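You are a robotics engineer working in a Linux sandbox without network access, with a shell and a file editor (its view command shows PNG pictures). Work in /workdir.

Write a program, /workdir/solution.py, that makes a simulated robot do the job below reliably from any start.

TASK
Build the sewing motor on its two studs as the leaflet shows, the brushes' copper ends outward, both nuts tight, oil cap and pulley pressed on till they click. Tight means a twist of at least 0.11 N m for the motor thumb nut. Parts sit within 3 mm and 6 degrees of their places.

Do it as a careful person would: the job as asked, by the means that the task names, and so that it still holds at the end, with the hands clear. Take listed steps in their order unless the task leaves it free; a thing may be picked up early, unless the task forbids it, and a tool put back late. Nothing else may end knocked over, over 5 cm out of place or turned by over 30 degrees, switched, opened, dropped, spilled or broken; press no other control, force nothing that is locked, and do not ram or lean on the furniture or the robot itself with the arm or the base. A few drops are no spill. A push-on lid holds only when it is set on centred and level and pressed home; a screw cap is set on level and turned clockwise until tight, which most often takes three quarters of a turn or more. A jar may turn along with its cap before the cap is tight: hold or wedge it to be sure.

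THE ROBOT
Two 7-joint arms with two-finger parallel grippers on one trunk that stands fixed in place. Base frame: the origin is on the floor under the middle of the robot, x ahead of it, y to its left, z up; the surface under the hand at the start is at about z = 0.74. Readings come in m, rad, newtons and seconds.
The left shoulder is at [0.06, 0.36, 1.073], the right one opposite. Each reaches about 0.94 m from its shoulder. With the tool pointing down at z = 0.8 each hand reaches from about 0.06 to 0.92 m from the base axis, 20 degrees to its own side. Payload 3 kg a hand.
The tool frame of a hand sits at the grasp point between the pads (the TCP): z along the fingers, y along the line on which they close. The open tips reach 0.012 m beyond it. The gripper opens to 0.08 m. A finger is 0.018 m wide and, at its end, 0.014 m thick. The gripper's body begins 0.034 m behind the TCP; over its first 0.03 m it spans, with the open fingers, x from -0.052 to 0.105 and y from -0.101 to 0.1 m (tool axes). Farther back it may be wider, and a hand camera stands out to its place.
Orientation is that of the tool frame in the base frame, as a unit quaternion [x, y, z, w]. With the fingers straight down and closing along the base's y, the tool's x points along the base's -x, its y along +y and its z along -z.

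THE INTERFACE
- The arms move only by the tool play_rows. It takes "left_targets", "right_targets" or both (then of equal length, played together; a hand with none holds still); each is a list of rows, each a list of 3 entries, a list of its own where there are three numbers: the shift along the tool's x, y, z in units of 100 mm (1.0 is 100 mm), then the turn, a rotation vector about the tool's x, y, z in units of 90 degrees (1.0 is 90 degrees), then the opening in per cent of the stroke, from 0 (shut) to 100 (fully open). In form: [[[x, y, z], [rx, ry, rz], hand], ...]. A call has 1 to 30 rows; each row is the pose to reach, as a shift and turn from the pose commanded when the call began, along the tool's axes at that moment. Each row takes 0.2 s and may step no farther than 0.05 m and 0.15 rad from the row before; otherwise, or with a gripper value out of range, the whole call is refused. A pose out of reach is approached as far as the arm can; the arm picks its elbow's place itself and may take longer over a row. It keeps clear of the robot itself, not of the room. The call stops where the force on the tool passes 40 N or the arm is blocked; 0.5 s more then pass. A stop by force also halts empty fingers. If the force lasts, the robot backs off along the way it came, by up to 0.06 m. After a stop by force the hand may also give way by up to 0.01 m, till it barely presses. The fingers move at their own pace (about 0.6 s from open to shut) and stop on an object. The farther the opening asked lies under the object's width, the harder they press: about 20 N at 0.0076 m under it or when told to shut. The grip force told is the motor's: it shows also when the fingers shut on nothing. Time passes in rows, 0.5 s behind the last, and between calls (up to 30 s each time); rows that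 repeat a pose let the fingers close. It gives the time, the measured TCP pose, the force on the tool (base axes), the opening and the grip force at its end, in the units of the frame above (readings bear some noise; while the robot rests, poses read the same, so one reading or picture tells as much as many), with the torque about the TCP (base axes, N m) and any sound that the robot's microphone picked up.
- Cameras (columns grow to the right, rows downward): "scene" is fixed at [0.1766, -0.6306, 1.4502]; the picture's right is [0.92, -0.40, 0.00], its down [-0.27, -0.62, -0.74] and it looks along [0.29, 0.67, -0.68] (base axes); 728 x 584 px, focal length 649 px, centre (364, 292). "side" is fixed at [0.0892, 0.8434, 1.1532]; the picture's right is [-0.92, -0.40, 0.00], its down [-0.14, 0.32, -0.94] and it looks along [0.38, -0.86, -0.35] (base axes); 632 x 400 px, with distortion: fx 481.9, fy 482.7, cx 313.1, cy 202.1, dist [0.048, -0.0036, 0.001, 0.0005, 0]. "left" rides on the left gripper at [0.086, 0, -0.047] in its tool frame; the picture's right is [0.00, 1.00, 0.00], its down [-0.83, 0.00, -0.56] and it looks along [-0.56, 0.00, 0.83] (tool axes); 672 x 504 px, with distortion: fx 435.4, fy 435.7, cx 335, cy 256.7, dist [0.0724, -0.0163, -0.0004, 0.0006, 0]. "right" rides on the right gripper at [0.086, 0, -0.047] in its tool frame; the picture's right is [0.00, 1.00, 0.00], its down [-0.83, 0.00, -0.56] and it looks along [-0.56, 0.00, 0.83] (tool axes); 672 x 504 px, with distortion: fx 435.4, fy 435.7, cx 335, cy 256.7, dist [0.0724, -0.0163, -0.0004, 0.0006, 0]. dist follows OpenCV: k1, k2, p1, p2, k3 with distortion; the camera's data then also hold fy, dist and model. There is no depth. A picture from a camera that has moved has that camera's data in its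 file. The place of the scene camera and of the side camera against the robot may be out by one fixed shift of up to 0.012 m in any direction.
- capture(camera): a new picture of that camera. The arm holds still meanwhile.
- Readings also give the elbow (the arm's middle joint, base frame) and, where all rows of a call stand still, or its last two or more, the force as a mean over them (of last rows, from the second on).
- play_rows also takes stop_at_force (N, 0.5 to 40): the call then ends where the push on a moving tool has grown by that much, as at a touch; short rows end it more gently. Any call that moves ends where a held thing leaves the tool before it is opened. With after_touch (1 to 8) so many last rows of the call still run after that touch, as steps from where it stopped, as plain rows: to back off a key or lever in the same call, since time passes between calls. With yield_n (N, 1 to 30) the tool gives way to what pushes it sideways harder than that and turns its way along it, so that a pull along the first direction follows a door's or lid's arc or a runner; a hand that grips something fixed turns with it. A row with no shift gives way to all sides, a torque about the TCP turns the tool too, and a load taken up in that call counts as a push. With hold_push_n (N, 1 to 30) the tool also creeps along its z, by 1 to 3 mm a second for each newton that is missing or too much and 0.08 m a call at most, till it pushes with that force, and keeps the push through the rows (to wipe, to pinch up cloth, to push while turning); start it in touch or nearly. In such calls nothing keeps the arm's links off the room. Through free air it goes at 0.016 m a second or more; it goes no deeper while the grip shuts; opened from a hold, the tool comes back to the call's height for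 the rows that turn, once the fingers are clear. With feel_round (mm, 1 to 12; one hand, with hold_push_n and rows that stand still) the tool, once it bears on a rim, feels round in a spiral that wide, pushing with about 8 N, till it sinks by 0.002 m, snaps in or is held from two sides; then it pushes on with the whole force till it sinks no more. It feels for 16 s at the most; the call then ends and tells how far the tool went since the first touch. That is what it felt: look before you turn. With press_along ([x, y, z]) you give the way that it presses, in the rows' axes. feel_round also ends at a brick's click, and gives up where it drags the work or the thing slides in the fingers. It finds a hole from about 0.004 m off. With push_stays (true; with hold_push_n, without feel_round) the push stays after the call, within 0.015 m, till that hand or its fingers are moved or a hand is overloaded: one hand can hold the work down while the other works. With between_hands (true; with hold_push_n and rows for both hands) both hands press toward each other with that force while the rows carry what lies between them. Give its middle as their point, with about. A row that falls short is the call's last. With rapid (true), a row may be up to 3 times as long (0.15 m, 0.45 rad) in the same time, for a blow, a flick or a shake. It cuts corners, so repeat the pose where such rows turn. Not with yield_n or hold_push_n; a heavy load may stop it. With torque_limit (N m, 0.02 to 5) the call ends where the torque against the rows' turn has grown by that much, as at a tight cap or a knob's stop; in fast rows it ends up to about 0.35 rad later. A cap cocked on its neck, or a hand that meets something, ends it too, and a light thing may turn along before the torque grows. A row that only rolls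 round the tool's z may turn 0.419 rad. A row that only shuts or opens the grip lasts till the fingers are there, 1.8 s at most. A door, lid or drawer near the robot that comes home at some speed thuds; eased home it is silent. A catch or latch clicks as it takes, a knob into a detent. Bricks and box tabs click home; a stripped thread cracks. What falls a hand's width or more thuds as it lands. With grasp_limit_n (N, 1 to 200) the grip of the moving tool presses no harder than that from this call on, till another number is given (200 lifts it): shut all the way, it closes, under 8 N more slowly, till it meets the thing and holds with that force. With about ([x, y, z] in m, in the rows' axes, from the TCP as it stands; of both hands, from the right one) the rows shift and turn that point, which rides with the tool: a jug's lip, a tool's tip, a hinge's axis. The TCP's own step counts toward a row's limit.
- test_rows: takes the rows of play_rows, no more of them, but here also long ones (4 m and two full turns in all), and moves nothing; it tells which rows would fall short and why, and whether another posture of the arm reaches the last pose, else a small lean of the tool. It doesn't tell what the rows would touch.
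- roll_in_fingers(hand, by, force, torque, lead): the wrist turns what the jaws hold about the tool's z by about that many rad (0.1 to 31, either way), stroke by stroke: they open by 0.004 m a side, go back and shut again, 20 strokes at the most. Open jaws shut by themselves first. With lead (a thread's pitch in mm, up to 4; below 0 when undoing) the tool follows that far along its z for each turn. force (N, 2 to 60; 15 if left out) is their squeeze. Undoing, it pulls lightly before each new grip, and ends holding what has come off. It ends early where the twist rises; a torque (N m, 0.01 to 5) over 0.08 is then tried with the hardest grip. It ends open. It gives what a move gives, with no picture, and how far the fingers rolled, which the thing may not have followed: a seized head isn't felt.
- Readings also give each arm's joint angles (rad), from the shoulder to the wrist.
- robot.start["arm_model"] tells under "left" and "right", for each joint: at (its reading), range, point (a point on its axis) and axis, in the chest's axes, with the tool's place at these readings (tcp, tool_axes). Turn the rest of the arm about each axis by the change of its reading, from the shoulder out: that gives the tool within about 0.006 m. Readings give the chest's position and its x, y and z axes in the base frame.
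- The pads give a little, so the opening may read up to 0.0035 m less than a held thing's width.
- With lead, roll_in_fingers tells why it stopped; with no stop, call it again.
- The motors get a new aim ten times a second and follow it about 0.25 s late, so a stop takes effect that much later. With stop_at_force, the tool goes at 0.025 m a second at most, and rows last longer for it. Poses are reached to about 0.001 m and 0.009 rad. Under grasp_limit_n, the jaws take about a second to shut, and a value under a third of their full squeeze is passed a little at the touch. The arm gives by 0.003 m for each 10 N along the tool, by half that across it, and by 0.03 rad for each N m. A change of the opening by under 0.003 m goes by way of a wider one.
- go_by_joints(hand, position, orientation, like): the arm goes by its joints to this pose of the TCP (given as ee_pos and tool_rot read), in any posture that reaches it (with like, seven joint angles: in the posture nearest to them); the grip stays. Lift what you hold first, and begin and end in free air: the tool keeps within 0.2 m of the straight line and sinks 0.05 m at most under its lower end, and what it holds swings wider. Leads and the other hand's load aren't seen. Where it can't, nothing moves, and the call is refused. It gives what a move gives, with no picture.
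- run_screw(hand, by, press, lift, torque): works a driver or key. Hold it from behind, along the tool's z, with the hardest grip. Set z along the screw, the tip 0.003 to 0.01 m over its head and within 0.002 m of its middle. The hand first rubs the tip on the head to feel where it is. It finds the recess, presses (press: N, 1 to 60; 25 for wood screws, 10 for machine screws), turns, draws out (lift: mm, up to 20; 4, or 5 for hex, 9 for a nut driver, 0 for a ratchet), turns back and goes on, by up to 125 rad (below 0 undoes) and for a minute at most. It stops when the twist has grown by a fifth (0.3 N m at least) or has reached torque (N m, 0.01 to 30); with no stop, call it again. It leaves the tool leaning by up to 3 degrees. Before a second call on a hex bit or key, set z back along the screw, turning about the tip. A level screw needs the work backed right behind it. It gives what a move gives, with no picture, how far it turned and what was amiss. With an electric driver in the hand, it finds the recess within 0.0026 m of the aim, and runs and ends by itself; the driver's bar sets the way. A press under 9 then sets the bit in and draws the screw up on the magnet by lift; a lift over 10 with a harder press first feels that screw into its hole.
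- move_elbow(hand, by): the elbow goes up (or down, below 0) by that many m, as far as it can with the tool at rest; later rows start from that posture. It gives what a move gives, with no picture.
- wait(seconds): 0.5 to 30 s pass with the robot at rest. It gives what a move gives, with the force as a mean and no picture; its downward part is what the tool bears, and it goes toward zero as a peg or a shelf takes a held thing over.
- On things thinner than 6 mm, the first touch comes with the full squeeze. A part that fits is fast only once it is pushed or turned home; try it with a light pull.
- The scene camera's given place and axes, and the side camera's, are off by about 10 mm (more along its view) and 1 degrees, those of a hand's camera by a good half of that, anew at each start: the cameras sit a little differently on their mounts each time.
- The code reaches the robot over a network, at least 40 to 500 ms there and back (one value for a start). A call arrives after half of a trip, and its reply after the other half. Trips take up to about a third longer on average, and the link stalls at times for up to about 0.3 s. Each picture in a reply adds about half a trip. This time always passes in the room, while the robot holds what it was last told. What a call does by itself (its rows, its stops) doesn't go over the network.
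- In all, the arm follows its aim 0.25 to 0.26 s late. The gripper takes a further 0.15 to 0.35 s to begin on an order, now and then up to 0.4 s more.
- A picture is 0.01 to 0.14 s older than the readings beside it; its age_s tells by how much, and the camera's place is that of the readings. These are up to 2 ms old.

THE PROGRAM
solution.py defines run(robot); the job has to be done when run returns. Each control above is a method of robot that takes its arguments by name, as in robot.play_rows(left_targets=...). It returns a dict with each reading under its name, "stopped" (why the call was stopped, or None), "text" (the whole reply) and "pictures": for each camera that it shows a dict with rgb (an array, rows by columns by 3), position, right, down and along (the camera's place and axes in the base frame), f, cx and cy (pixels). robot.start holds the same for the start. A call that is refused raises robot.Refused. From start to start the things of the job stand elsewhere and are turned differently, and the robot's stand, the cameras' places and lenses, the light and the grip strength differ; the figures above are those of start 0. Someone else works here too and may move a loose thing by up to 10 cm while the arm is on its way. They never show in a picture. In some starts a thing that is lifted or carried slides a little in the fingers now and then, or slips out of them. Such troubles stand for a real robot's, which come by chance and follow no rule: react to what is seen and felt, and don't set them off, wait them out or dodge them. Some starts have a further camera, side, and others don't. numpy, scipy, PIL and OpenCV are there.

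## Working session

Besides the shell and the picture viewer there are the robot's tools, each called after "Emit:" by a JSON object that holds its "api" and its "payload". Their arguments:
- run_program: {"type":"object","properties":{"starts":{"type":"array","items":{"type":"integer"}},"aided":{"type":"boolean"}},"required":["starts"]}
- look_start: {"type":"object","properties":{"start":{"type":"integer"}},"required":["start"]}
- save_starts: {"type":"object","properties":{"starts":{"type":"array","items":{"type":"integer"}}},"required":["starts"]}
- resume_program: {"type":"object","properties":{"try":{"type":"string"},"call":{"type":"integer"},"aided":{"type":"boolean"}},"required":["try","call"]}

Start 0 reads:
clock: 0.0
left_ee_pos: [0.6142, 0.2191, 1.0587]
left_tool_rot: [0.0, 1.0, 0.0, 0.0]
left_force: [0.6, 0.2, -0.3]
left_wrist_torque: [-0.02, 0.02, -0.01]
left_width: 0.0799
left_grasp_force: 0.1
left_joint angles: [0.157, 0.084, 0.094, 1.998, -0.009, 1.061, 0.255]
left_elbow: [0.164, 0.3333, 1.3828]
right_ee_pos: [0.5647, -0.2932, 1.0932]
right_tool_rot: [0.0, 1.0, 0.0, 0.0]
right_force: [0.3, 1.4, 0.5]
right_wrist_torque: [-0.01, -0.02, -0.02]
right_width: 0.0801
right_grasp_force: 0.0
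right_joint angles: [0.077, -0.131, 0.052, 2.162, 0.007, 1.11, 0.126]
right_elbow: [0.1007, -0.3514, 1.3974]
chest position: [0.0001, -0.0, 1.0729]
chest axes: [[1.0, 0.0, 0.0], [0.0, 1.0, 0.0], [0.0, 0.0, 1.0]]
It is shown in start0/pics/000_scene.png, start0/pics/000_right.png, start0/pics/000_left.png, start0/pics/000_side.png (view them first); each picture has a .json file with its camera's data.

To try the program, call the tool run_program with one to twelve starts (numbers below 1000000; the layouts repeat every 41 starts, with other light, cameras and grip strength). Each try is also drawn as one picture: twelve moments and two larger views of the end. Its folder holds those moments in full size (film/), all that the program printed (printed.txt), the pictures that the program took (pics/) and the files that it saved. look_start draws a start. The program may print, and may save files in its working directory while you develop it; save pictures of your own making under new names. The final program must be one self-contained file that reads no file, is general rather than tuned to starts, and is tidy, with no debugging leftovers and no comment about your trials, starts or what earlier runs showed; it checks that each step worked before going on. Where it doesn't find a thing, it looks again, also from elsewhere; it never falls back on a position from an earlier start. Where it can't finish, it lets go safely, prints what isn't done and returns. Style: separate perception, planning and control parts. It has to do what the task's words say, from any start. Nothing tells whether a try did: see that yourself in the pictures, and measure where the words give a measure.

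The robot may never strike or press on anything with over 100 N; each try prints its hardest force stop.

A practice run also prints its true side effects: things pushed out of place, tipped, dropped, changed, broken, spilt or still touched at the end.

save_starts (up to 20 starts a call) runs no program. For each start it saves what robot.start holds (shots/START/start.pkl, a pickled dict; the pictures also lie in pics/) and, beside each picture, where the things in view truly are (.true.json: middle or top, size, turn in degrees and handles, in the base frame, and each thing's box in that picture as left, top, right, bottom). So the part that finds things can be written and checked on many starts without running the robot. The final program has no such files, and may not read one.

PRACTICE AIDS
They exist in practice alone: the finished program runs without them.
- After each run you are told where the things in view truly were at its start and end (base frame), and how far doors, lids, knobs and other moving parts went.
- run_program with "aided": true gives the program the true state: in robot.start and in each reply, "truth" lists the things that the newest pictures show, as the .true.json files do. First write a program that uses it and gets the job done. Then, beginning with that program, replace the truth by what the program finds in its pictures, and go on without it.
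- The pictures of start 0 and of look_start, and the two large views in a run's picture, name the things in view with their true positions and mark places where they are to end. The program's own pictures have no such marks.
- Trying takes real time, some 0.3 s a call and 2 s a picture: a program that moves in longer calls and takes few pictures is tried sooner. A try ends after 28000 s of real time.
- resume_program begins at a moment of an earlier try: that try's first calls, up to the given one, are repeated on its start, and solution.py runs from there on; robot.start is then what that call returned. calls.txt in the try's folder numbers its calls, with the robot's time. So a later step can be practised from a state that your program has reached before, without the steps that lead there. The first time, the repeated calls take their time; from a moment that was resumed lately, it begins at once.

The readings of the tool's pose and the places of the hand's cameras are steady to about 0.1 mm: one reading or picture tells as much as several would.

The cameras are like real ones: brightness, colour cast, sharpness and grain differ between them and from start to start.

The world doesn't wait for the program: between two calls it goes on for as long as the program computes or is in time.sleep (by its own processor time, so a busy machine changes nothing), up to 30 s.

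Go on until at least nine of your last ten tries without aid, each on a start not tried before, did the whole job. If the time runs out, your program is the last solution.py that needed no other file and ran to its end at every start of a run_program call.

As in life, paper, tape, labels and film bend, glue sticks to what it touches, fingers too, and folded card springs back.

```bash
cd /workdir; ls -laR . | head -50; nproc; free -g; python3 -c "import cv2, numpy, scipy; print(cv2.__version__, numpy.__version__, scipy.__version__)"; for f in start0/pics/*.json; do echo $f; cat $f; echo; done
```

```text
.:
total 16
drwxr-xr-x  4 agent agent 4096 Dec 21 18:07 .
drwxr-xr-x 22 root  root  4096 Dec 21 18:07 ..
drwxr-xr-x  2 agent agent 4096 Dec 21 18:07 pics
drwxr-xr-x  3 agent agent 4096 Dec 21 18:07 start0

./pics:
total 8
drwxr-xr-x 2 agent agent 4096 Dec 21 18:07 .
drwxr-xr-x 4 agent agent 4096 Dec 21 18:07 ..

./start0:
total 12
drwxr-xr-x 3 agent agent 4096 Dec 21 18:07 .
drwxr-xr-x 4 agent agent 4096 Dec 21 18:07 ..
drwxr-xr-x 2 agent agent 4096 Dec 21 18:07 pics

./start0/pics:
total 1716
drwxr-xr-x 2 agent agent   4096 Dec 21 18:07 .
drwxr-xr-x 3 agent agent   4096 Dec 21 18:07 ..
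-rw-r--r-- 1 agent agent    271 Jan  1  1970 000_left.json
-rw-r--r-- 1 agent agent 403055 Jan  1  1970 000_left.png
-rw-r--r-- 1 agent agent    276 Jan  1  1970 000_right.json
-rw-r--r-- 1 agent agent 356132 Jan  1  1970 000_right.png
-rw-r--r-- 1 agent agent    199 Jan  1  1970 000_scene.json
-rw-r--r-- 1 agent agent 610099 Jan  1  1970 000_scene.png
-rw-r--r-- 1 agent agent    274 Jan  1  1970 000_side.json
-rw-r--r-- 1 agent agent 356700 Jan  1  1970 000_side.png
2
               total        used        free      shared  buff/cache   available
Mem:               3           0           3           0           0           3
Swap:              0           0           0
4.12.0 2.3.5 1.16.1
start0/pics/000_left.json
{"position": [0.528, 0.2185, 1.1046], "right": [-0.0014, 1.0, -0.0009], "down": [0.8275, 0.0017, 0.5614], "along": [0.5614, 0.0, -0.8275], "f": 435.4, "cx": 335.0, "cy": 256.7, "fy": 435.7, "dist": [0.0724, -0.0163, -0.0004, 0.0006, 0], "model": "radial", "age_s": 0.022}
start0/pics/000_right.json
{"position": [0.4784, -0.2933, 1.1412], "right": [-0.0015, 1.0, -0.0008], "down": [0.8275, 0.0017, 0.5614], "along": [0.5614, 0.0002, -0.8275], "f": 435.4, "cx": 335.0, "cy": 256.7, "fy": 435.7, "dist": [0.0724, -0.0163, -0.0004, 0.0006, 0], "model": "radial", "age_s": 0.023}
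start0/pics/000_scene.json
{"position": [0.1766, -0.6306, 1.4502], "right": [0.9166, -0.3998, 0.0], "down": [-0.2707, -0.6206, -0.7359], "along": [0.2942, 0.6745, -0.6771], "f": 649.3, "cx": 364.0, "cy": 292.0, "age_s": 0.026}
start0/pics/000_side.json
{"position": [0.0892, 0.8434, 1.1532], "right": [-0.916, -0.4013, 0.0], "down": [-0.1409, 0.3217, -0.9363], "along": [0.3757, -0.8576, -0.3512], "f": 481.9, "cx": 313.1, "cy": 202.1, "fy": 482.7, "dist": [0.048, -0.0036, 0.001, 0.0005, 0], "model": "radial", "age_s": 0.018}
```

View /workdir/start0/pics/000_scene.png

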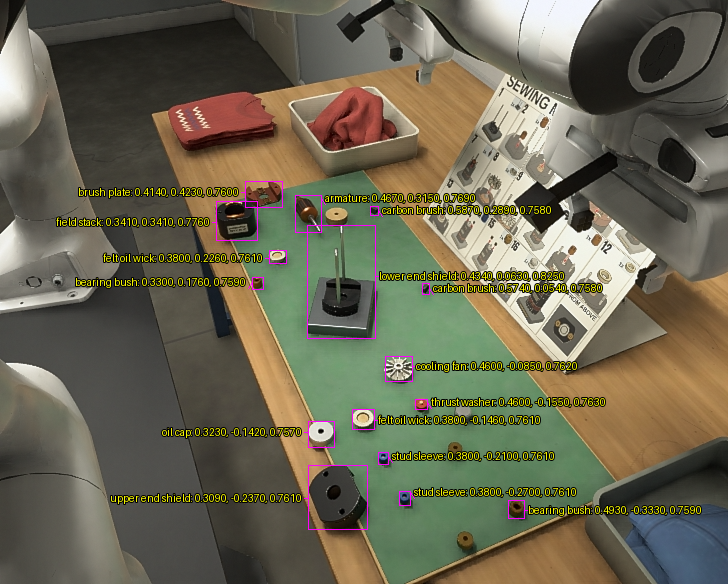

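View /workdir/start0/pics/000_right.png

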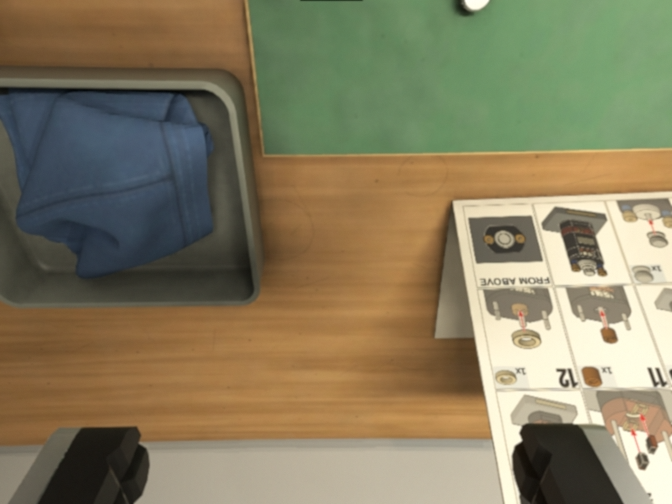

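View /workdir/start0/pics/000_left.png

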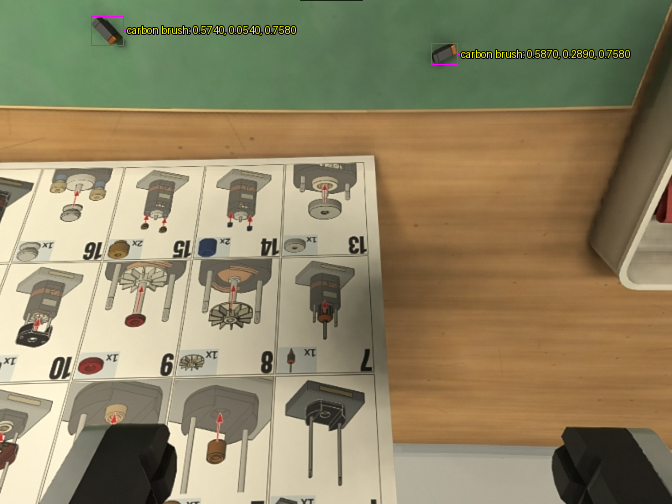

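View /workdir/start0/pics/000_side.png

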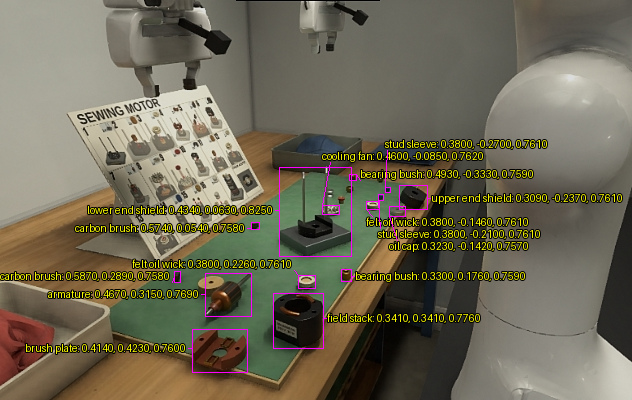

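Emit:
{"api": "save_starts", "payload": {"starts": [0,1,2,3,4,5,6,7,8,9,10,11,12,13,14,15,16,17,18,19]}}

```text
shots/0: start.pkl, pics/000_scene.true.json, pics/000_right.true.json, pics/000_left.true.json, pics/000_side.true.json
shots/1: start.pkl, pics/000_scene.true.json, pics/000_right.true.json, pics/000_left.true.json, pics/000_side.true.json
shots/2: start.pkl, pics/000_scene.true.json, pics/000_right.true.json, pics/000_left.true.json, pics/000_side.true.json
shots/3: start.pkl, pics/000_scene.true.json, pics/000_right.true.json, pics/000_left.true.json, pics/000_side.true.json
shots/4: start.pkl, pics/000_scene.true.json, pics/000_right.true.json, pics/000_left.true.json, pics/000_side.true.json
shots/5: start.pkl, pics/000_scene.true.json, pics/000_right.true.json, pics/000_left.true.json, pics/000_side.true.json
shots/6: start.pkl, pics/000_scene.true.json, pics/000_right.true.json, pics/000_left.true.json, pics/000_side.true.json
shots/7: start.pkl, pics/000_scene.true.json, pics/000_right.true.json, pics/000_left.true.json, pics/000_side.true.json
shots/8: start.pkl, pics/000_scene.true.json, pics/000_right.true.json, pics/000_left.true.json, pics/000_side.true.json
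shots/9: start.pkl, pics/000_scene.true.json, pics/000_right.true.json, pics/000_left.true.json, pics/000_side.true.json
shots/10: start.pkl, pics/000_scene.true.json, pics/000_right.true.json, pics/000_left.true.json, pics/000_side.true.json
shots/11: start.pkl, pics/000_scene.true.json, pics/000_right.true.json, pics/000_left.true.json, pics/000_side.true.json
shots/12: start.pkl, pics/000_scene.true.json, pics/000_right.true.json, pics/000_left.true.json, pics/000_side.true.json
shots/13: start.pkl, pics/000_scene.true.json, pics/000_right.true.json, pics/000_left.true.json, pics/000_side.true.json
shots/14: start.pkl, pics/000_scene.true.json, pics/000_right.true.json, pics/000_left.true.json, pics/000_side.true.json
shots/15: start.pkl, pics/000_scene.true.json, pics/000_right.true.json, pics/000_left.true.json, pics/000_side.true.json
shots/16: start.pkl, pics/000_scene.true.json, pics/000_right.true.json, pics/000_left.true.json, pics/000_side.true.json
shots/17: start.pkl, pics/000_scene.true.json, pics/000_right.true.json, pics/000_left.true.json, pics/000_side.true.json
shots/18: start.pkl, pics/000_scene.true.json, pics/000_right.true.json, pics/000_left.true.json, pics/000_side.true.json
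shots/19: start.pkl, pics/000_scene.true.json, pics/000_right.true.json, pics/000_left.true.json, pics/000_side.true.json
```

```bash
cd /workdir; ls shots/0/pics shots/1/pics; python3 -c "
import json,pickle
d=json.load(open('shots/0/pics/000_scene.true.json'))
print(type(d))
for t in (d if isinstance(d,list) else d.items()): print(t)
s=pickle.load(open('shots/0/start.pkl','rb'))
for k,v in s.items():
    if k=='pictures': print({c:list(p.keys()) for c,p in v.items()})
    else: print(k, v)
"
```

```text
shots/0/pics:
000_left.json
000_left.png
000_left.true.json
000_right.json
000_right.png
000_right.true.json
000_scene.json
000_scene.png
000_scene.true.json
000_side.json
000_side.png
000_side.true.json

shots/1/pics:
000_left.json
000_left.png
000_left.true.json
000_right.json
000_right.png
000_right.true.json
000_scene.json
000_scene.png
000_scene.true.json
000_side.json
000_side.png
000_side.true.json
<class 'dict'>
('time_s', 0.0)
('things', [{'name': 'lower end shield', 'centre': [0.434, 0.063, 0.825], 'size': [0.11, 0.09, 0.146], 'yaw': 60.0, 'tilt': 0, 'foot_top_z': [0.752, 0.898], 'box': [307, 225, 375, 338]}, {'name': 'bearing bush', 'centre': [0.33, 0.176, 0.759], 'size': [0.016, 0.016, 0.014], 'yaw': 177.0, 'tilt': 0, 'foot_top_z': [0.752, 0.766], 'box': [252, 277, 263, 289]}, {'name': 'felt oil wick', 'centre': [0.38, 0.226, 0.761], 'size': [0.028, 0.028, 0.007], 'yaw': -90.0, 'tilt': 0, 'foot_top_z': [0.758, 0.765], 'box': [269, 250, 286, 263]}, {'name': 'bearing bush', 'centre': [0.493, -0.333, 0.759], 'size': [0.016, 0.016, 0.014], 'yaw': 28.0, 'tilt': 0, 'foot_top_z': [0.752, 0.766], 'box': [508, 500, 524, 518]}, {'name': 'felt oil wick', 'centre': [0.38, -0.146, 0.761], 'size': [0.028, 0.028, 0.007], 'yaw': -90.0, 'tilt': 0, 'foot_top_z': [0.758, 0.765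], 'box': [352, 409, 374, 429]}, {'name': 'brush plate', 'centre': [0.414, 0.423, 0.76], 'size': [0.068, 0.054, 0.016], 'yaw': -178.0, 'tilt': 0, 'foot_top_z': [0.752, 0.768], 'box': [245, 181, 282, 207]}, {'name': 'carbon brush', 'centre': [0.574, 0.054, 0.758], 'size': [0.006, 0.016, 0.012], 'yaw': -53.0, 'tilt': 0, 'foot_top_z': [0.752, 0.764], 'box': [422, 283, 429, 294]}, {'name': 'carbon brush', 'centre': [0.587, 0.289, 0.758], 'size': [0.006, 0.016, 0.012], 'yaw': 24.0, 'tilt': 0, 'foot_top_z': [0.752, 0.764], 'box': [370, 206, 378, 215]}, {'name': 'field stack', 'centre': [0.341, 0.341, 0.776], 'size': [0.067, 0.054, 0.048], 'yaw': 170.0, 'tilt': 0, 'foot_top_z': [0.752, 0.8], 'box': [216, 201, 257, 240]}, {'name': 'armature', 'centre': [0.467, 0.315, 0.769], 'size': [0.034, 0.034, 0.122], 'yaw': 1.0, 'tilt': 90, 'foot_top_z': [0.749, 0.788], 'box': [295, 195, 321, 232]}, {'name': 'cooling fan', 'centre': [0.46, -0.085, 0.762], 'size': [0.039, 0.039, 0.009], 'yaw': -90.0, 'tilt': 0, 'foot_top_z': [0.758, 0.767], 'box': [385, 356, 412, 381]}, {'name': 'thrust washer', 'centre': [0.46, -0.155, 0.763], 'size': [0.016, 0.016, 0.004], 'yaw': -90.0, 'tilt': 0, 'foot_top_z': [0.761, 0.765], 'box': [415, 399, 427, 409]}, {'name': 'upper end shield', 'centre': [0.309, -0.237, 0.761], 'size': [0.068, 0.054, 0.025], 'yaw': 90.0, 'tilt': 20, 'foot_top_z': [0.74, 0.782], 'box': [308, 465, 367, 529]}, {'name': 'stud sleeve', 'centre': [0.38, -0.21, 0.761], 'size': [0.012, 0.012, 0.01], 'yaw': -90.0, 'tilt': 0, 'foot_top_z': [0.756, 0.766], 'box': [378, 452, 388, 464]}, {'name': 'stud sleeve', 'centre': [0.38, -0.27, 0.761], 'size': [0.012, 0.012, 0.01], 'yaw': -90.0, 'tilt': 0, 'foot_top_z': [0.756, 0.766], 'box': [399, 491, 410, 505]}, {'name': 'oil cap', 'centre': [0.323, -0.142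, 0.757], 'size': [0.034, 0.034, 0.01], 'yaw': -38.0, 'tilt': 0, 'foot_top_z': [0.752, 0.762], 'box': [308, 421, 334, 447]}])
stopped None
text clock: 0.0
left_ee_pos: [0.6142, 0.2191, 1.0587]
left_tool_rot: [0.0, 1.0, 0.0, 0.0]
left_force: [0.6, 0.2, -0.3]
left_wrist_torque: [-0.02, 0.02, -0.01]
left_width: 0.0799
left_grasp_force: 0.1
left_joint angles: [0.157, 0.084, 0.094, 1.998, -0.009, 1.061, 0.255]
left_elbow: [0.164, 0.3333, 1.3828]
right_ee_pos: [0.5647, -0.2932, 1.0932]
right_tool_rot: [0.0, 1.0, 0.0, 0.0]
right_force: [0.3, 1.4, 0.5]
right_wrist_torque: [-0.01, -0.02, -0.02]
right_width: 0.0801
right_grasp_force: 0.0
right_joint angles: [0.077, -0.131, 0.052, 2.162, 0.007, 1.11, 0.126]
right_elbow: [0.1007, -0.3514, 1.3974]
chest position: [0.0001, -0.0, 1.0729]
chest axes: [[1.0, 0.0, 0.0], [0.0, 1.0, 0.0], [0.0, 0.0, 1.0]]
clock 0.0
left_ee_pos [0.6142, 0.2191, 1.0587]
left_tool_rot [0.0, 1.0, 0.0, 0.0]
left_force [0.6, 0.2, -0.3]
left_wrist_torque [-0.02, 0.02, -0.01]
left_width 0.0799
left_grasp_force 0.1
left_joint angles [0.157, 0.084, 0.094, 1.998, -0.009, 1.061, 0.255]
left_elbow [0.164, 0.3333, 1.3828]
right_ee_pos [0.5647, -0.2932, 1.0932]
right_tool_rot [0.0, 1.0, 0.0, 0.0]
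right_force [0.3, 1.4, 0.5]
right_wrist_torque [-0.01, -0.02, -0.02]
right_width 0.0801
right_grasp_force 0.0
right_joint angles [0.077, -0.131, 0.052, 2.162, 0.007, 1.11, 0.126]
right_elbow [0.1007, -0.3514, 1.3974]
chest position [0.0001, -0.0, 1.0729]
chest axes [[1.0, 0.0, 0.0], [0.0, 1.0, 0.0], [0.0, 0.0, 1.0]]
{'scene': ['position', 'right', 'down', 'along', 'f', 'cx', 'cy', 'age_s', 'rgb'], 'right': ['position', 'right', 'down', 'along', 'f', 'cx', 'cy', 'fy', 'dist', 'model', 'age_s', 'rgb'], 'left': ['position', 'right', 'down', 'along', 'f', 'cx', 'cy', 'fy', 'dist', 'model', 'age_s', 'rgb'], 'side': ['position', 'right', 'down', 'along', 'f', 'cx', 'cy', 'fy', 'dist', 'model', 'age_s', 'rgb']}
arm_model {'left': {'at': [0.15673, 0.08325, 0.09477, 1.9977, -0.00908, 1.06081, 0.25552], 'range': [[-2.86234, 2.86234], [-1.72788, 1.72788], [-2.86234, 2.86234], [0.10472, 3.03687], [-2.86234, 2.86234], [-0.57596, 3.12414], [-3.64774, 2.07694]], 'point': [[0.06, 0.36, 0.0], [0.06, 0.36, 0.0], [0.0859, 0.3559, 0.3149], [0.1656, 0.3354, 0.3081], [0.529, 0.2412, 0.1927], [0.529, 0.2412, 0.1927], [0.6141, 0.219, 0.0857]], 'axis': [[0.0, 0.0, -1.0], [0.156, 0.9878, 0.0], [-0.0821, 0.013, -0.9965], [0.2485, 0.9686, -0.0079], [-0.8445, 0.2207, 0.488], [0.2528, 0.9675, 0.0], [-0.0001, 0.0, 1.0]], 'slides': [False, False, False, False, False, False, False], 'tcp': [0.6142, 0.219, -0.0143], 'tool_axes': [[-1.0, 0.0, -0.0001], [0.0, 1.0, 0.0], [0.0001, 0.0, -1.0]]}, 'right': {'at': [0.07732, -0.13142, 0.05184, 2.16299, 0.00768, 1.11003, 0.12549], 'range': [[-2.86234, 2.86234], [-1.72788, 1.72788], [-2.86234, 2.86234], [0.10472, 3.03687], [-2.86234, 2.86234], [-0.57596, 3.12414], [-3.64774, 2.07694]], 'point': [[0.06, -0.36, 0.0], [0.06, -0.36, 0.0], [0.0187, -0.3632, 0.3133], [0.0998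, -0.3526, 0.3241], [0.4773, -0.3044, 0.2272], [0.4773, -0.3044, 0.2272], [0.5646, -0.2934, 0.1202]], 'axis': [[0.0, 0.0, 1.0], [-0.0773, 0.997, 0.0], [-0.1307, -0.0101, 0.9914], [-0.1285, 0.9917, -0.0068], [0.8886, 0.1121, -0.4447], [-0.1251, 0.9921, 0.0001], [-0.0001, 0.0, -1.0]], 'slides': [False, False, False, False, False, False, False], 'tcp': [0.5646, -0.2933, 0.0202], 'tool_axes': [[-1.0, 0.0, 0.0001], [0.0, 1.0, 0.0], [-0.0001, 0.0, -1.0]]}}
```

```bash
cd /workdir; python3 -c "
import json,pickle,glob
for s in range(0,6):
    seen={}
    for c in ['scene','side','left','right']:
        try: d=json.load(open(f'shots/{s}/pics/000_{c}.true.json'))
        except: continue
        for k in d:
            if k not in('things','time_s'): print('KEY',k,d[k])
        for t in d['things']:
            seen[(t['name'],tuple(t['centre']))]=t
    print('start',s)
    for k in sorted(seen):
        t=seen[k]
        print('  ',t['name'],t['centre'],t['size'] if s==0 or 'lower' in t['name'] else '',t['yaw'],t['tilt'],t['foot_top_z'],{a:b for a,b in t.items() if a not in('name','centre','size','yaw','tilt','foot_top_z','box')} or '')
" | head -100
python3 -c "
from PIL import Image
ims=[Image.open(f'/workdir/shots/{s}/pics/000_scene.png') for s in range(1,7)]
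print([i.size for i in ims])
W=Image.new('RGB',(728*3,584*2))
for k,i in enumerate(ims): W.paste(i,((k%3)*728,(k//3)*584))
W.save('/tmp/m.png')
"
```

```text
start 0
   armature [0.467, 0.315, 0.769] [0.034, 0.034, 0.122] 1.0 90 [0.749, 0.788] 
   bearing bush [0.33, 0.176, 0.759] [0.016, 0.016, 0.014] 177.0 0 [0.752, 0.766] 
   bearing bush [0.493, -0.333, 0.759] [0.016, 0.016, 0.014] 28.0 0 [0.752, 0.766] 
   brush plate [0.414, 0.423, 0.76] [0.068, 0.054, 0.016] -178.0 0 [0.752, 0.768] 
   carbon brush [0.574, 0.054, 0.758] [0.006, 0.016, 0.012] -53.0 0 [0.752, 0.764] 
   carbon brush [0.587, 0.289, 0.758] [0.006, 0.016, 0.012] 24.0 0 [0.752, 0.764] 
   cooling fan [0.46, -0.085, 0.762] [0.039, 0.039, 0.009] -90.0 0 [0.758, 0.767] 
   felt oil wick [0.38, -0.146, 0.761] [0.028, 0.028, 0.007] -90.0 0 [0.758, 0.765] 
   felt oil wick [0.38, 0.226, 0.761] [0.028, 0.028, 0.007] -90.0 0 [0.758, 0.765] 
   field stack [0.341, 0.341, 0.776] [0.067, 0.054, 0.048] 170.0 0 [0.752, 0.8] 
   lower end shield [0.434, 0.063, 0.825] [0.11, 0.09, 0.146] 60.0 0 [0.752, 0.898] 
   oil cap [0.323, -0.142, 0.757] [0.034, 0.034, 0.01] -38.0 0 [0.752, 0.762] 
   stud sleeve [0.38, -0.27, 0.761] [0.012, 0.012, 0.01] -90.0 0 [0.756, 0.766] 
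   stud sleeve [0.38, -0.21, 0.761] [0.012, 0.012, 0.01] -90.0 0 [0.756, 0.766] 
   thrust washer [0.46, -0.155, 0.763] [0.016, 0.016, 0.004] -90.0 0 [0.761, 0.765] 
   upper end shield [0.309, -0.237, 0.761] [0.068, 0.054, 0.025] 90.0 20 [0.74, 0.782] 
start 1
   armature [0.48, 0.17, 0.769]  -111.0 90 [0.749, 0.788] 
   bearing bush [0.435, 0.208, 0.759]  88.0 0 [0.752, 0.766] 
   bearing bush [0.541, 0.133, 0.759]  129.0 0 [0.752, 0.766] 
   brush plate [0.575, 0.381, 0.76]  105.0 0 [0.752, 0.768] 
   carbon brush [0.553, 0.201, 0.758]  12.0 0 [0.752, 0.764] 
   carbon brush [0.696, 0.087, 0.758]  -107.0 0 [0.752, 0.764] 
   cooling fan [0.56, -0.085, 0.762]  -90.0 0 [0.758, 0.767] 
   felt oil wick [0.48, -0.146, 0.761]  -90.0 0 [0.758, 0.765] 
   felt oil wick [0.48, 0.226, 0.761]  -90.0 0 [0.758, 0.765] 
   field stack [0.465, 0.415, 0.776]  162.0 0 [0.752, 0.8] 
   lower end shield [0.615, 0.039, 0.825] [0.11, 0.09, 0.146] -105.0 0 [0.752, 0.898] 
   oil cap [0.455, 0.1, 0.757]  -1.0 0 [0.752, 0.762] 
   stud sleeve [0.48, -0.27, 0.761]  -90.0 0 [0.756, 0.766] 
   stud sleeve [0.48, -0.21, 0.761]  -90.0 0 [0.756, 0.766] 
   thrust washer [0.56, -0.155, 0.763]  -90.0 0 [0.761, 0.765] 
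   upper end shield [0.65, -0.18, 0.764]  -168.0 0 [0.752, 0.777] 
start 2
   armature [0.384, 0.226, 0.769]  -111.0 90 [0.749, 0.788] 
   bearing bush [0.242, -0.029, 0.747]  160.0 180 [0.74, 0.754] 
   bearing bush [0.332, -0.044, 0.759]  73.0 0 [0.752, 0.766] 
   brush plate [0.334, 0.037, 0.76]  54.0 0 [0.752, 0.768] 
   carbon brush [0.404, 0.105, 0.758]  34.0 0 [0.752, 0.764] 
   carbon brush [0.441, 0.061, 0.758]  46.0 0 [0.752, 0.764] 
   cooling fan [0.41, -0.135, 0.762]  -90.0 0 [0.758, 0.767] 
   felt oil wick [0.33, -0.196, 0.761]  -90.0 0 [0.758, 0.765] 
   felt oil wick [0.33, 0.176, 0.761]  -90.0 0 [0.758, 0.765] 
   field stack [0.545, 0.274, 0.776]  18.0 0 [0.752, 0.8] 
   lower end shield [0.53, 0.034, 0.825] [0.11, 0.09, 0.146] -86.0 0 [0.752, 0.898] 
   oil cap [0.329, -0.393, 0.757]  8.0 0 [0.752, 0.762] 
   stud sleeve [0.33, -0.32, 0.761]  -90.0 0 [0.756, 0.766] 
   stud sleeve [0.33, -0.26, 0.761]  -90.0 0 [0.756, 0.766] 
   thrust washer [0.41, -0.205, 0.763]  -90.0 0 [0.761, 0.765] 
   upper end shield [0.595, -0.342, 0.76]  85.0 17 [0.74, 0.781] 
start 3
   armature [0.519, 0.31, 0.77]  -96.0 88 [0.751, 0.788] 
   bearing bush [0.284, -0.113, 0.759]  43.0 0 [0.752, 0.766] 
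   bearing bush [0.471, 0.171, 0.759]  29.0 0 [0.752, 0.766] 
   brush plate [0.445, 0.346, 0.76]  -95.0 0 [0.752, 0.768] 
   carbon brush [0.243, 0.169, 0.746]  103.0 0 [0.74, 0.752] 
   carbon brush [0.543, 0.045, 0.758]  -9.0 0 [0.752, 0.764] 
   cooling fan [0.41, -0.135, 0.762]  -90.0 0 [0.758, 0.767] 
   felt oil wick [0.33, -0.196, 0.761]  -90.0 0 [0.758, 0.765] 
   felt oil wick [0.33, 0.176, 0.761]  -90.0 0 [0.758, 0.765] 
   field stack [0.482, -0.026, 0.776]  72.0 0 [0.752, 0.8] 
   lower end shield [0.336, -0.004, 0.825] [0.11, 0.09, 0.146] -16.0 0 [0.752, 0.898] 
   oil cap [0.254, -0.34, 0.751]  -69.0 22 [0.738, 0.764] 
   stud sleeve [0.33, -0.32, 0.761]  -90.0 0 [0.756, 0.766] 
   stud sleeve [0.33, -0.26, 0.761]  -90.0 0 [0.756, 0.766] 
   thrust washer [0.41, -0.205, 0.763]  -90.0 0 [0.761, 0.765] 
   upper end shield [0.528, -0.14, 0.764]  95.0 0 [0.752, 0.777] 
start 4
   armature [0.413, 0.406, 0.769]  -34.0 90 [0.749, 0.788] 
   bearing bush [0.237, 0.274, 0.747]  -26.0 0 [0.74, 0.754] 
   bearing bush [0.338, 0.501, 0.748]  180.0 90 [0.737, 0.759] 
   brush plate [0.482, -0.08, 0.76]  -82.0 0 [0.752, 0.768] 
   carbon brush [0.291, 0.136, 0.758]  -111.0 0 [0.752, 0.764] 
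   carbon brush [0.464, 0.425, 0.758]  72.0 0 [0.752, 0.764] 
   cooling fan [0.41, -0.035, 0.762]  -90.0 0 [0.758, 0.767] 
   felt oil wick [0.33, -0.096, 0.761]  -90.0 0 [0.758, 0.765] 
   felt oil wick [0.33, 0.276, 0.761]  -90.0 0 [0.758, 0.765] 
   field stack [0.401, 0.216, 0.776]  129.0 0 [0.752, 0.8] 
   lower end shield [0.479, 0.072, 0.825] [0.11, 0.09, 0.146] -36.0 0 [0.752, 0.898] 
   oil cap [0.369, 0.037, 0.757]  139.0 0 [0.752, 0.762] 
   stud sleeve [0.33, -0.22, 0.761]  -90.0 0 [0.756, 0.766] 
   stud sleeve [0.33, -0.16, 0.761]  -90.0 0 [0.756, 0.766] 
   thrust washer [0.41, -0.105, 0.763]  -90.0 0 [0.761, 0.765] 
   upper end shield [0.595, -0.232, 0.76]  126.0 13 [0.739, 0.78] 
start 5
   armature [0.474, 0.442, 0.769]  146.0 90 [0.749, 0.788] 
   bearing bush [0.454, -0.017, 0.759]  -23.0 0 [0.752, 0.766] 
   bearing bush [0.513, 0.303, 0.759]  23.0 0 [0.752, 0.766] 
   brush plate [0.259, 0.426, 0.757]  23.0 16 [0.738, 0.777] 
   carbon brush [0.362, 0.473, 0.758]  -46.0 0 [0.752, 0.764] 
   carbon brush [0.506, 0.335, 0.758]  -57.0 0 [0.752, 0.764] 
   cooling fan [0.41, -0.035, 0.762]  -90.0 0 [0.758, 0.767] 
   felt oil wick [0.33, -0.096, 0.761]  -90.0 0 [0.758, 0.765] 
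   felt oil wick [0.33, 0.276, 0.761]  -90.0 0 [0.758, 0.765] 
   field stack [0.255, 0.162, 0.773]  155.0 16 [0.738, 0.808] 
   lower end shield [0.416, 0.08, 0.825] [0.11, 0.09, 0.146] 29.0 0 [0.752, 0.898] 
   oil cap [0.365, -0.305, 0.757]  106.0 0 [0.752, 0.762] 
   stud sleeve [0.33, -0.22, 0.761]  -90.0 0 [0.756, 0.766] 
   stud sleeve [0.33, -0.16, 0.761]  -90.0 0 [0.756, 0.766] 
[(728, 584), (728, 584), (728, 584), (728, 584), (728, 584), (728, 584)]
```

View /tmp/m.png

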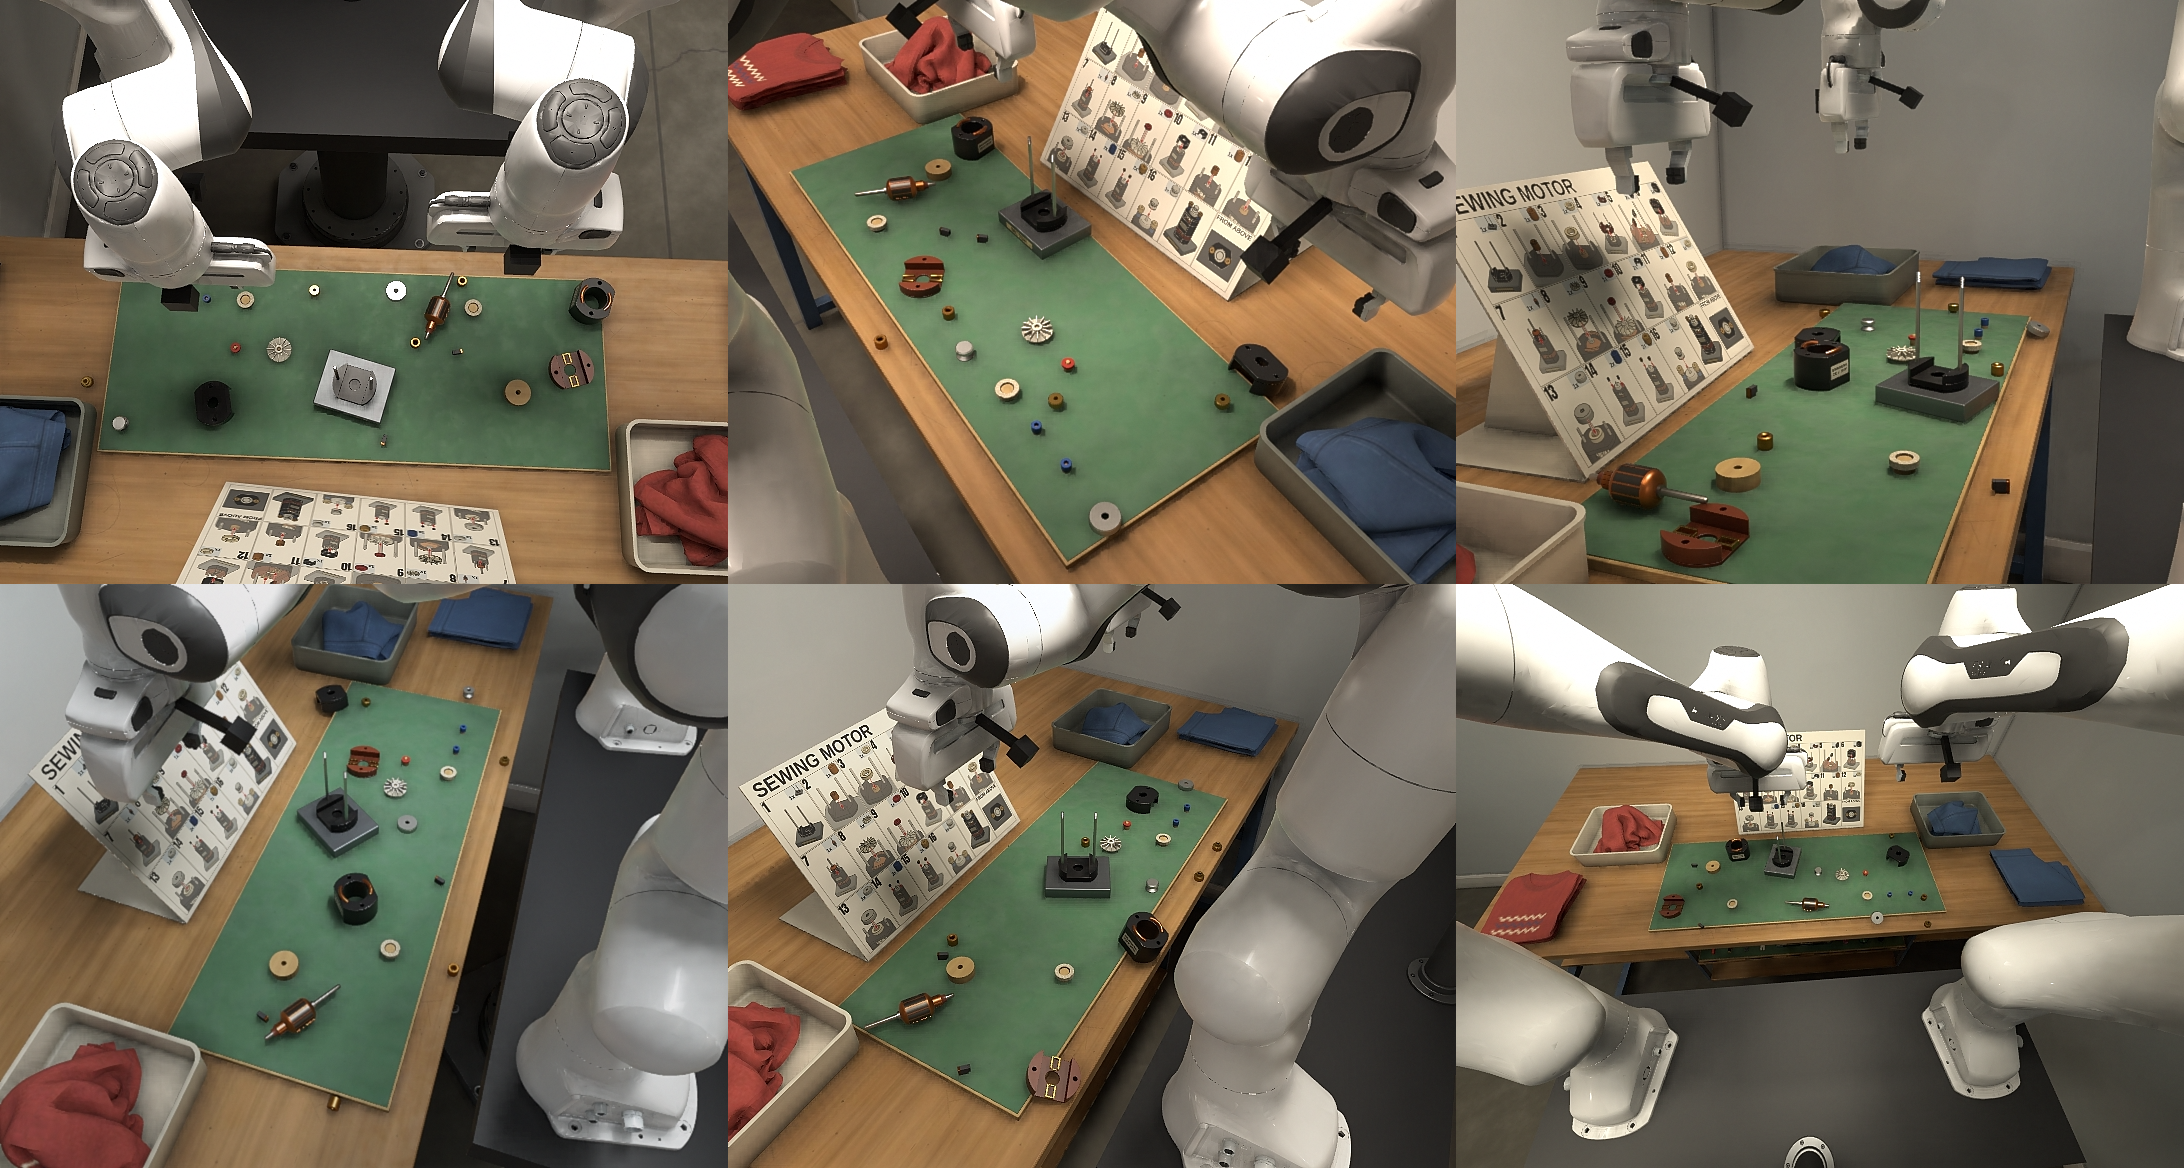

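Emit:
{"api": "save_starts", "payload": {"starts": [20,21,22,23,24,25,26,27,28,29,30,31,32,33,34,35,36,37,38,39]}}

```text
shots/20: start.pkl, pics/000_scene.true.json, pics/000_right.true.json, pics/000_left.true.json, pics/000_side.true.json
shots/21: start.pkl, pics/000_scene.true.json, pics/000_right.true.json, pics/000_left.true.json, pics/000_side.true.json
shots/22: start.pkl, pics/000_scene.true.json, pics/000_right.true.json, pics/000_left.true.json, pics/000_side.true.json
shots/23: start.pkl, pics/000_scene.true.json, pics/000_right.true.json, pics/000_left.true.json, pics/000_side.true.json
shots/24: start.pkl, pics/000_scene.true.json, pics/000_right.true.json, pics/000_left.true.json, pics/000_side.true.json
shots/25: start.pkl, pics/000_scene.true.json, pics/000_right.true.json, pics/000_left.true.json, pics/000_side.true.json
shots/26: start.pkl, pics/000_scene.true.json, pics/000_right.true.json, pics/000_left.true.json, pics/000_side.true.json
shots/27: start.pkl, pics/000_scene.true.json, pics/000_right.true.json, pics/000_left.true.json, pics/000_side.true.json
shots/28: start.pkl, pics/000_scene.true.json, pics/000_right.true.json, pics/000_left.true.json, pics/000_side.true.json
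shots/29: start.pkl, pics/000_scene.true.json, pics/000_right.true.json, pics/000_left.true.json, pics/000_side.true.json
shots/30: start.pkl, pics/000_scene.true.json, pics/000_right.true.json, pics/000_left.true.json, pics/000_side.true.json
shots/31: start.pkl, pics/000_scene.true.json, pics/000_right.true.json, pics/000_left.true.json, pics/000_side.true.json
shots/32: start.pkl, pics/000_scene.true.json, pics/000_right.true.json, pics/000_left.true.json, pics/000_side.true.json
shots/33: start.pkl, pics/000_scene.true.json, pics/000_right.true.json, pics/000_left.true.json, pics/000_side.true.json
shots/34: start.pkl, pics/000_scene.true.json, pics/000_right.true.json, pics/000_left.true.json, pics/000_side.true.json
shots/35: start.pkl, pics/000_scene.true.json, pics/000_right.true.json, pics/000_left.true.json, pics/000_side.true.json
shots/36: start.pkl, pics/000_scene.true.json, pics/000_right.true.json, pics/000_left.true.json, pics/000_side.true.json
shots/37: start.pkl, pics/000_scene.true.json, pics/000_right.true.json, pics/000_left.true.json, pics/000_side.true.json
shots/38: start.pkl, pics/000_scene.true.json, pics/000_right.true.json, pics/000_left.true.json, pics/000_side.true.json
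shots/39: start.pkl, pics/000_scene.true.json, pics/000_right.true.json, pics/000_left.true.json, pics/000_side.true.json
```

```bash
cd /workdir; mkdir -p dev; cat > dev/stats.py <<'E'
import json,pickle,glob,collections,numpy as np
def truth(s):
    seen={}
    for c in ['scene','side','left','right']:
        try: d=json.load(open(f'/workdir/shots/{s}/pics/000_{c}.true.json'))
        except: continue
        for t in d['things']:
            seen[(t['name'],tuple(t['centre']))]=t
    return [seen[k] for k in sorted(seen)]
if __name__=='__main__':
    by=collections.defaultdict(list)
    for s in range(40):
        T=truth(s)
        st=pickle.load(open(f'/workdir/shots/{s}/start.pkl','rb'))
        fan=[t for t in T if t['name']=='cooling fan']
        base=[t for t in T if t['name']=='lower end shield']
        odd=[(t['name'],t['centre'],t['tilt']) for t in T if (t['tilt']>2 and t['name']!='armature') or (t['name']=='armature' and (abs(t['tilt']-90)>3 or t['centre'][2]<0.765))]
        print(s,len(T),'fan',fan[0]['centre'] if fan else None,'base',base[0]['centre'][:2],base[0]['yaw'],odd)
        for t in T: by[t['name']].append(t['centre'])
    for k,v in by.items():
        v=np.array(v); print(k,len(v),v.min(0),v.max(0))
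E
python3 dev/stats.py
```

```text
0 16 fan [0.46, -0.085, 0.762] base [0.434, 0.063] 60.0 [('upper end shield', [0.309, -0.237, 0.761], 20)]
1 16 fan [0.56, -0.085, 0.762] base [0.615, 0.039] -105.0 []
2 16 fan [0.41, -0.135, 0.762] base [0.53, 0.034] -86.0 [('bearing bush', [0.242, -0.029, 0.747], 180), ('upper end shield', [0.595, -0.342, 0.76], 17)]
3 16 fan [0.41, -0.135, 0.762] base [0.336, -0.004] -16.0 [('oil cap', [0.254, -0.34, 0.751], 22)]
4 16 fan [0.41, -0.035, 0.762] base [0.479, 0.072] -36.0 [('bearing bush', [0.338, 0.501, 0.748], 90), ('upper end shield', [0.595, -0.232, 0.76], 13)]
5 16 fan [0.41, -0.035, 0.762] base [0.416, 0.08] 29.0 [('brush plate', [0.259, 0.426, 0.757], 16), ('field stack', [0.255, 0.162, 0.773], 16)]
6 16 fan [0.46, -0.135, 0.762] base [0.521, 0.036] -14.0 [('oil cap', [0.314, -0.212, 0.754], 34)]
7 16 fan [0.51, -0.135, 0.762] base [0.536, 0.006] 89.0 []
8 16 fan [0.46, -0.085, 0.762] base [0.498, 0.084] -100.0 []
9 16 fan [0.46, -0.085, 0.762] base [0.383, 0.051] -70.0 []
10 16 fan [0.46, -0.085, 0.762] base [0.496, 0.091] -7.0 []
11 16 fan [0.46, -0.135, 0.762] base [0.612, -0.281] 3.0 [('upper end shield', [0.444, -0.398, 0.76], 13)]
12 16 fan [0.41, -0.185, 0.762] base [0.478, -0.023] -156.0 [('brush plate', [0.261, 0.158, 0.758], 17)]
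13 16 fan [0.51, -0.035, 0.762] base [0.408, 0.061] -62.0 []
14 16 fan [0.41, -0.135, 0.762] base [0.5, 0.028] -28.0 []
15 16 fan [0.46, -0.085, 0.762] base [0.545, 0.055] 176.0 [('upper end shield', [0.312, -0.006, 0.763], 18)]
16 16 fan [0.41, -0.135, 0.762] base [0.412, 0.077] 98.0 []
17 16 fan [0.56, -0.185, 0.762] base [0.464, -0.065] 24.0 []
18 16 fan [0.41, -0.185, 0.762] base [0.455, -0.06] -90.0 [('field stack', [0.259, -0.053, 0.774], 19)]
19 16 fan [0.41, -0.085, 0.762] base [0.387, 0.068] 70.0 [('carbon brush', [0.249, 0.161, 0.743], 90)]
20 16 fan [0.41, -0.085, 0.762] base [0.386, 0.072] 63.0 []
21 16 fan [0.41, -0.035, 0.762] base [0.515, 0.119] -173.0 [('bearing bush', [0.251, -0.193, 0.748], 90), ('oil cap', [0.265, -0.138, 0.755], 40)]
22 16 fan [0.51, -0.085, 0.762] base [0.506, 0.01] 174.0 [('brush plate', [0.365, 0.098, 0.759], 19)]
23 16 fan [0.51, -0.085, 0.762] base [0.48, 0.068] -154.0 [('oil cap', [0.431, -0.366, 0.754], 35), ('upper end shield', [0.36, -0.072, 0.762], 21)]
24 16 fan [0.46, -0.185, 0.762] base [0.399, -0.034] 164.0 []
25 16 fan [0.51, -0.135, 0.762] base [0.633, 0.037] -93.0 []
26 16 fan [0.51, 0.015, 0.762] base [0.502, 0.142] 89.0 [('oil cap', [0.36, -0.126, 0.752], 27)]
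27 16 fan [0.46, 0.015, 0.762] base [0.536, 0.129] 21.0 []
28 16 fan [0.66, -0.185, 0.762] base [0.715, -0.049] -99.0 []
29 16 fan [0.41, 0.015, 0.762] base [0.437, 0.224] -102.0 [('oil cap', [0.265, -0.035, 0.755], 39)]
30 16 fan [0.46, 0.015, 0.762] base [0.56, 0.019] -16.0 []
31 16 fan [0.51, -0.035, 0.762] base [0.57, 0.129] -156.0 [('oil cap', [0.527, -0.321, 0.752], 26)]
32 16 fan [0.56, -0.035, 0.762] base [0.553, 0.057] 9.0 []
33 16 fan [0.46, -0.085, 0.762] base [0.381, 0.018] 54.0 [('field stack', [0.304, 0.3, 0.772], 16)]
34 16 fan [0.56, -0.085, 0.762] base [0.623, 0.021] 77.0 [('upper end shield', [0.575, -0.36, 0.76], 13)]
35 16 fan [0.46, -0.135, 0.762] base [0.34, 0.017] 99.0 []
36 16 fan [0.41, -0.035, 0.762] base [0.435, 0.077] 45.0 [('oil cap', [0.336, -0.319, 0.753], 30)]
37 16 fan [0.41, 0.015, 0.762] base [0.279, 0.117] 83.0 []
38 16 fan [0.56, -0.085, 0.762] base [0.441, 0.062] 119.0 []
39 16 fan [0.46, -0.085, 0.762] base [0.47, 0.036] 93.0 [('brush plate', [0.312, -0.005, 0.757], 20)]
armature 40 [ 0.272 -0.107  0.769] [0.652 0.505 0.77 ]
bearing bush 80 [ 0.236 -0.414  0.747] [0.709 0.501 0.759]
brush plate 40 [ 0.259 -0.09   0.757] [0.649 0.497 0.76 ]
carbon brush 80 [ 0.243 -0.008  0.743] [0.81  0.473 0.758]
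cooling fan 40 [ 0.41  -0.185  0.762] [0.66  0.015 0.762]
felt oil wick 80 [ 0.33  -0.246  0.761] [0.58  0.326 0.761]
field stack 40 [ 0.255 -0.053  0.772] [0.692 0.471 0.776]
lower end shield 40 [ 0.279 -0.281  0.825] [0.715 0.224 0.825]
oil cap 40 [ 0.246 -0.447  0.745] [0.707 0.1   0.757]
stud sleeve 80 [ 0.33  -0.37   0.761] [ 0.58  -0.11   0.761]
thrust washer 40 [ 0.41  -0.255  0.763] [ 0.66  -0.055  0.763]
upper end shield 40 [ 0.284 -0.398  0.76 ] [0.679 0.198 0.764]
```

```bash
cd /workdir; cat > dev/lib0.py <<'E'
import numpy as np, cv2, pickle, time
from scipy.spatial.transform import Rotation as Rot
def down(yaw=0.0):
    return Rot.from_euler('z', yaw).as_matrix() @ np.diag([-1.0, 1.0, -1.0])
class Arm:
    def __init__(s, robot, name):
        s.robot, s.name = robot, name
        s.read(robot.start); s.grip = 100
    def read(s, r):
        s.r = r
        s.p = np.array(r[s.name+'_ee_pos']); s.R = Rot.from_quat(r[s.name+'_tool_rot']).as_matrix()
    def move(s, p, R=None, grip=None, step=0.045, **kw):
        R = s.R if R is None else R
        if grip is not None: s.grip = grip
        while True:
            d = s.R.T @ (np.array(p)-s.p); w = Rot.from_matrix(s.R.T @ R).as_rotvec()
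            n = int(max(1, np.ceil(np.linalg.norm(d)/step), np.ceil(np.linalg.norm(w)/0.14)))
            m = min(n, 30)
            rows = [[list(d*10*k/n), list(w/(np.pi/2)*k/n), s.grip] for k in range(1, m+1)]
            r = s.robot.play_rows(**{s.name+'_targets': rows}, **kw)
            s.read(r)
            if m == n or r['stopped']: return r
CAM = np.array([0.086, 0, -0.047])
def cam_pose(target, along, dist, right=(0,1,0)):
    a = np.array(along, float); a /= np.linalg.norm(a)
    r = np.array(right, float); r -= a*(r@a); r /= np.linalg.norm(r)
    d = np.cross(a, r)
    C = np.array([[0,1,0],[-0.8275,0,-0.5614],[-0.5614,0,0.8275]])
    R = np.array([r,d,a]).T @ C
    R = Rot.from_matrix(R).as_matrix()
    return np.array(target)-a*dist - R@CAM, R
E
cat > solution.py <<'E'
import sys; sys.path.insert(0,'/workdir/dev')
E
cat dev/lib0.py > solution.py; cat >> solution.py <<'E'
def run(robot):
    import os
    print(os.getcwd(), os.path.exists('/workdir/dev'), os.cpu_count())
    L=Arm(robot,'left'); R=Arm(robot,'right')
    up=np.array([0.42,0,0.906]); n=np.array([0.906,0,-0.42])
    t=time.time()
    r=L.move([0.45,0.3,1.08]); print(r['text']); print(r.keys(), list(r['pictures']), time.time()-t)
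    r=R.move([0.45,-0.35,1.08])
    for y in (0.18,0.04):
        for h in (0.2,0.09):
            p,Q=cam_pose(np.array([0.672,y,0.74])+up*h,n+[0,0,-0.25],0.17)
            r=L.move(p,Q); print(r['stopped'], L.p-p)
            t=time.time(); r=robot.capture(camera='left'); print(time.time()-t)
    print(r['text'])
    L.move([0.45,0.3,1.08],down())
    for y in (-0.09,):
        for h in (0.2,0.09):
            p,Q=cam_pose(np.array([0.678,y,0.74])+up*h,n+[0,0,-0.25],0.17)
            r=R.move(p,Q); print(r['stopped'], R.p-p)
            robot.capture(camera='right')
    R.move([0.45,-0.35,1.08],down())
E
```

```text
(no output)
```

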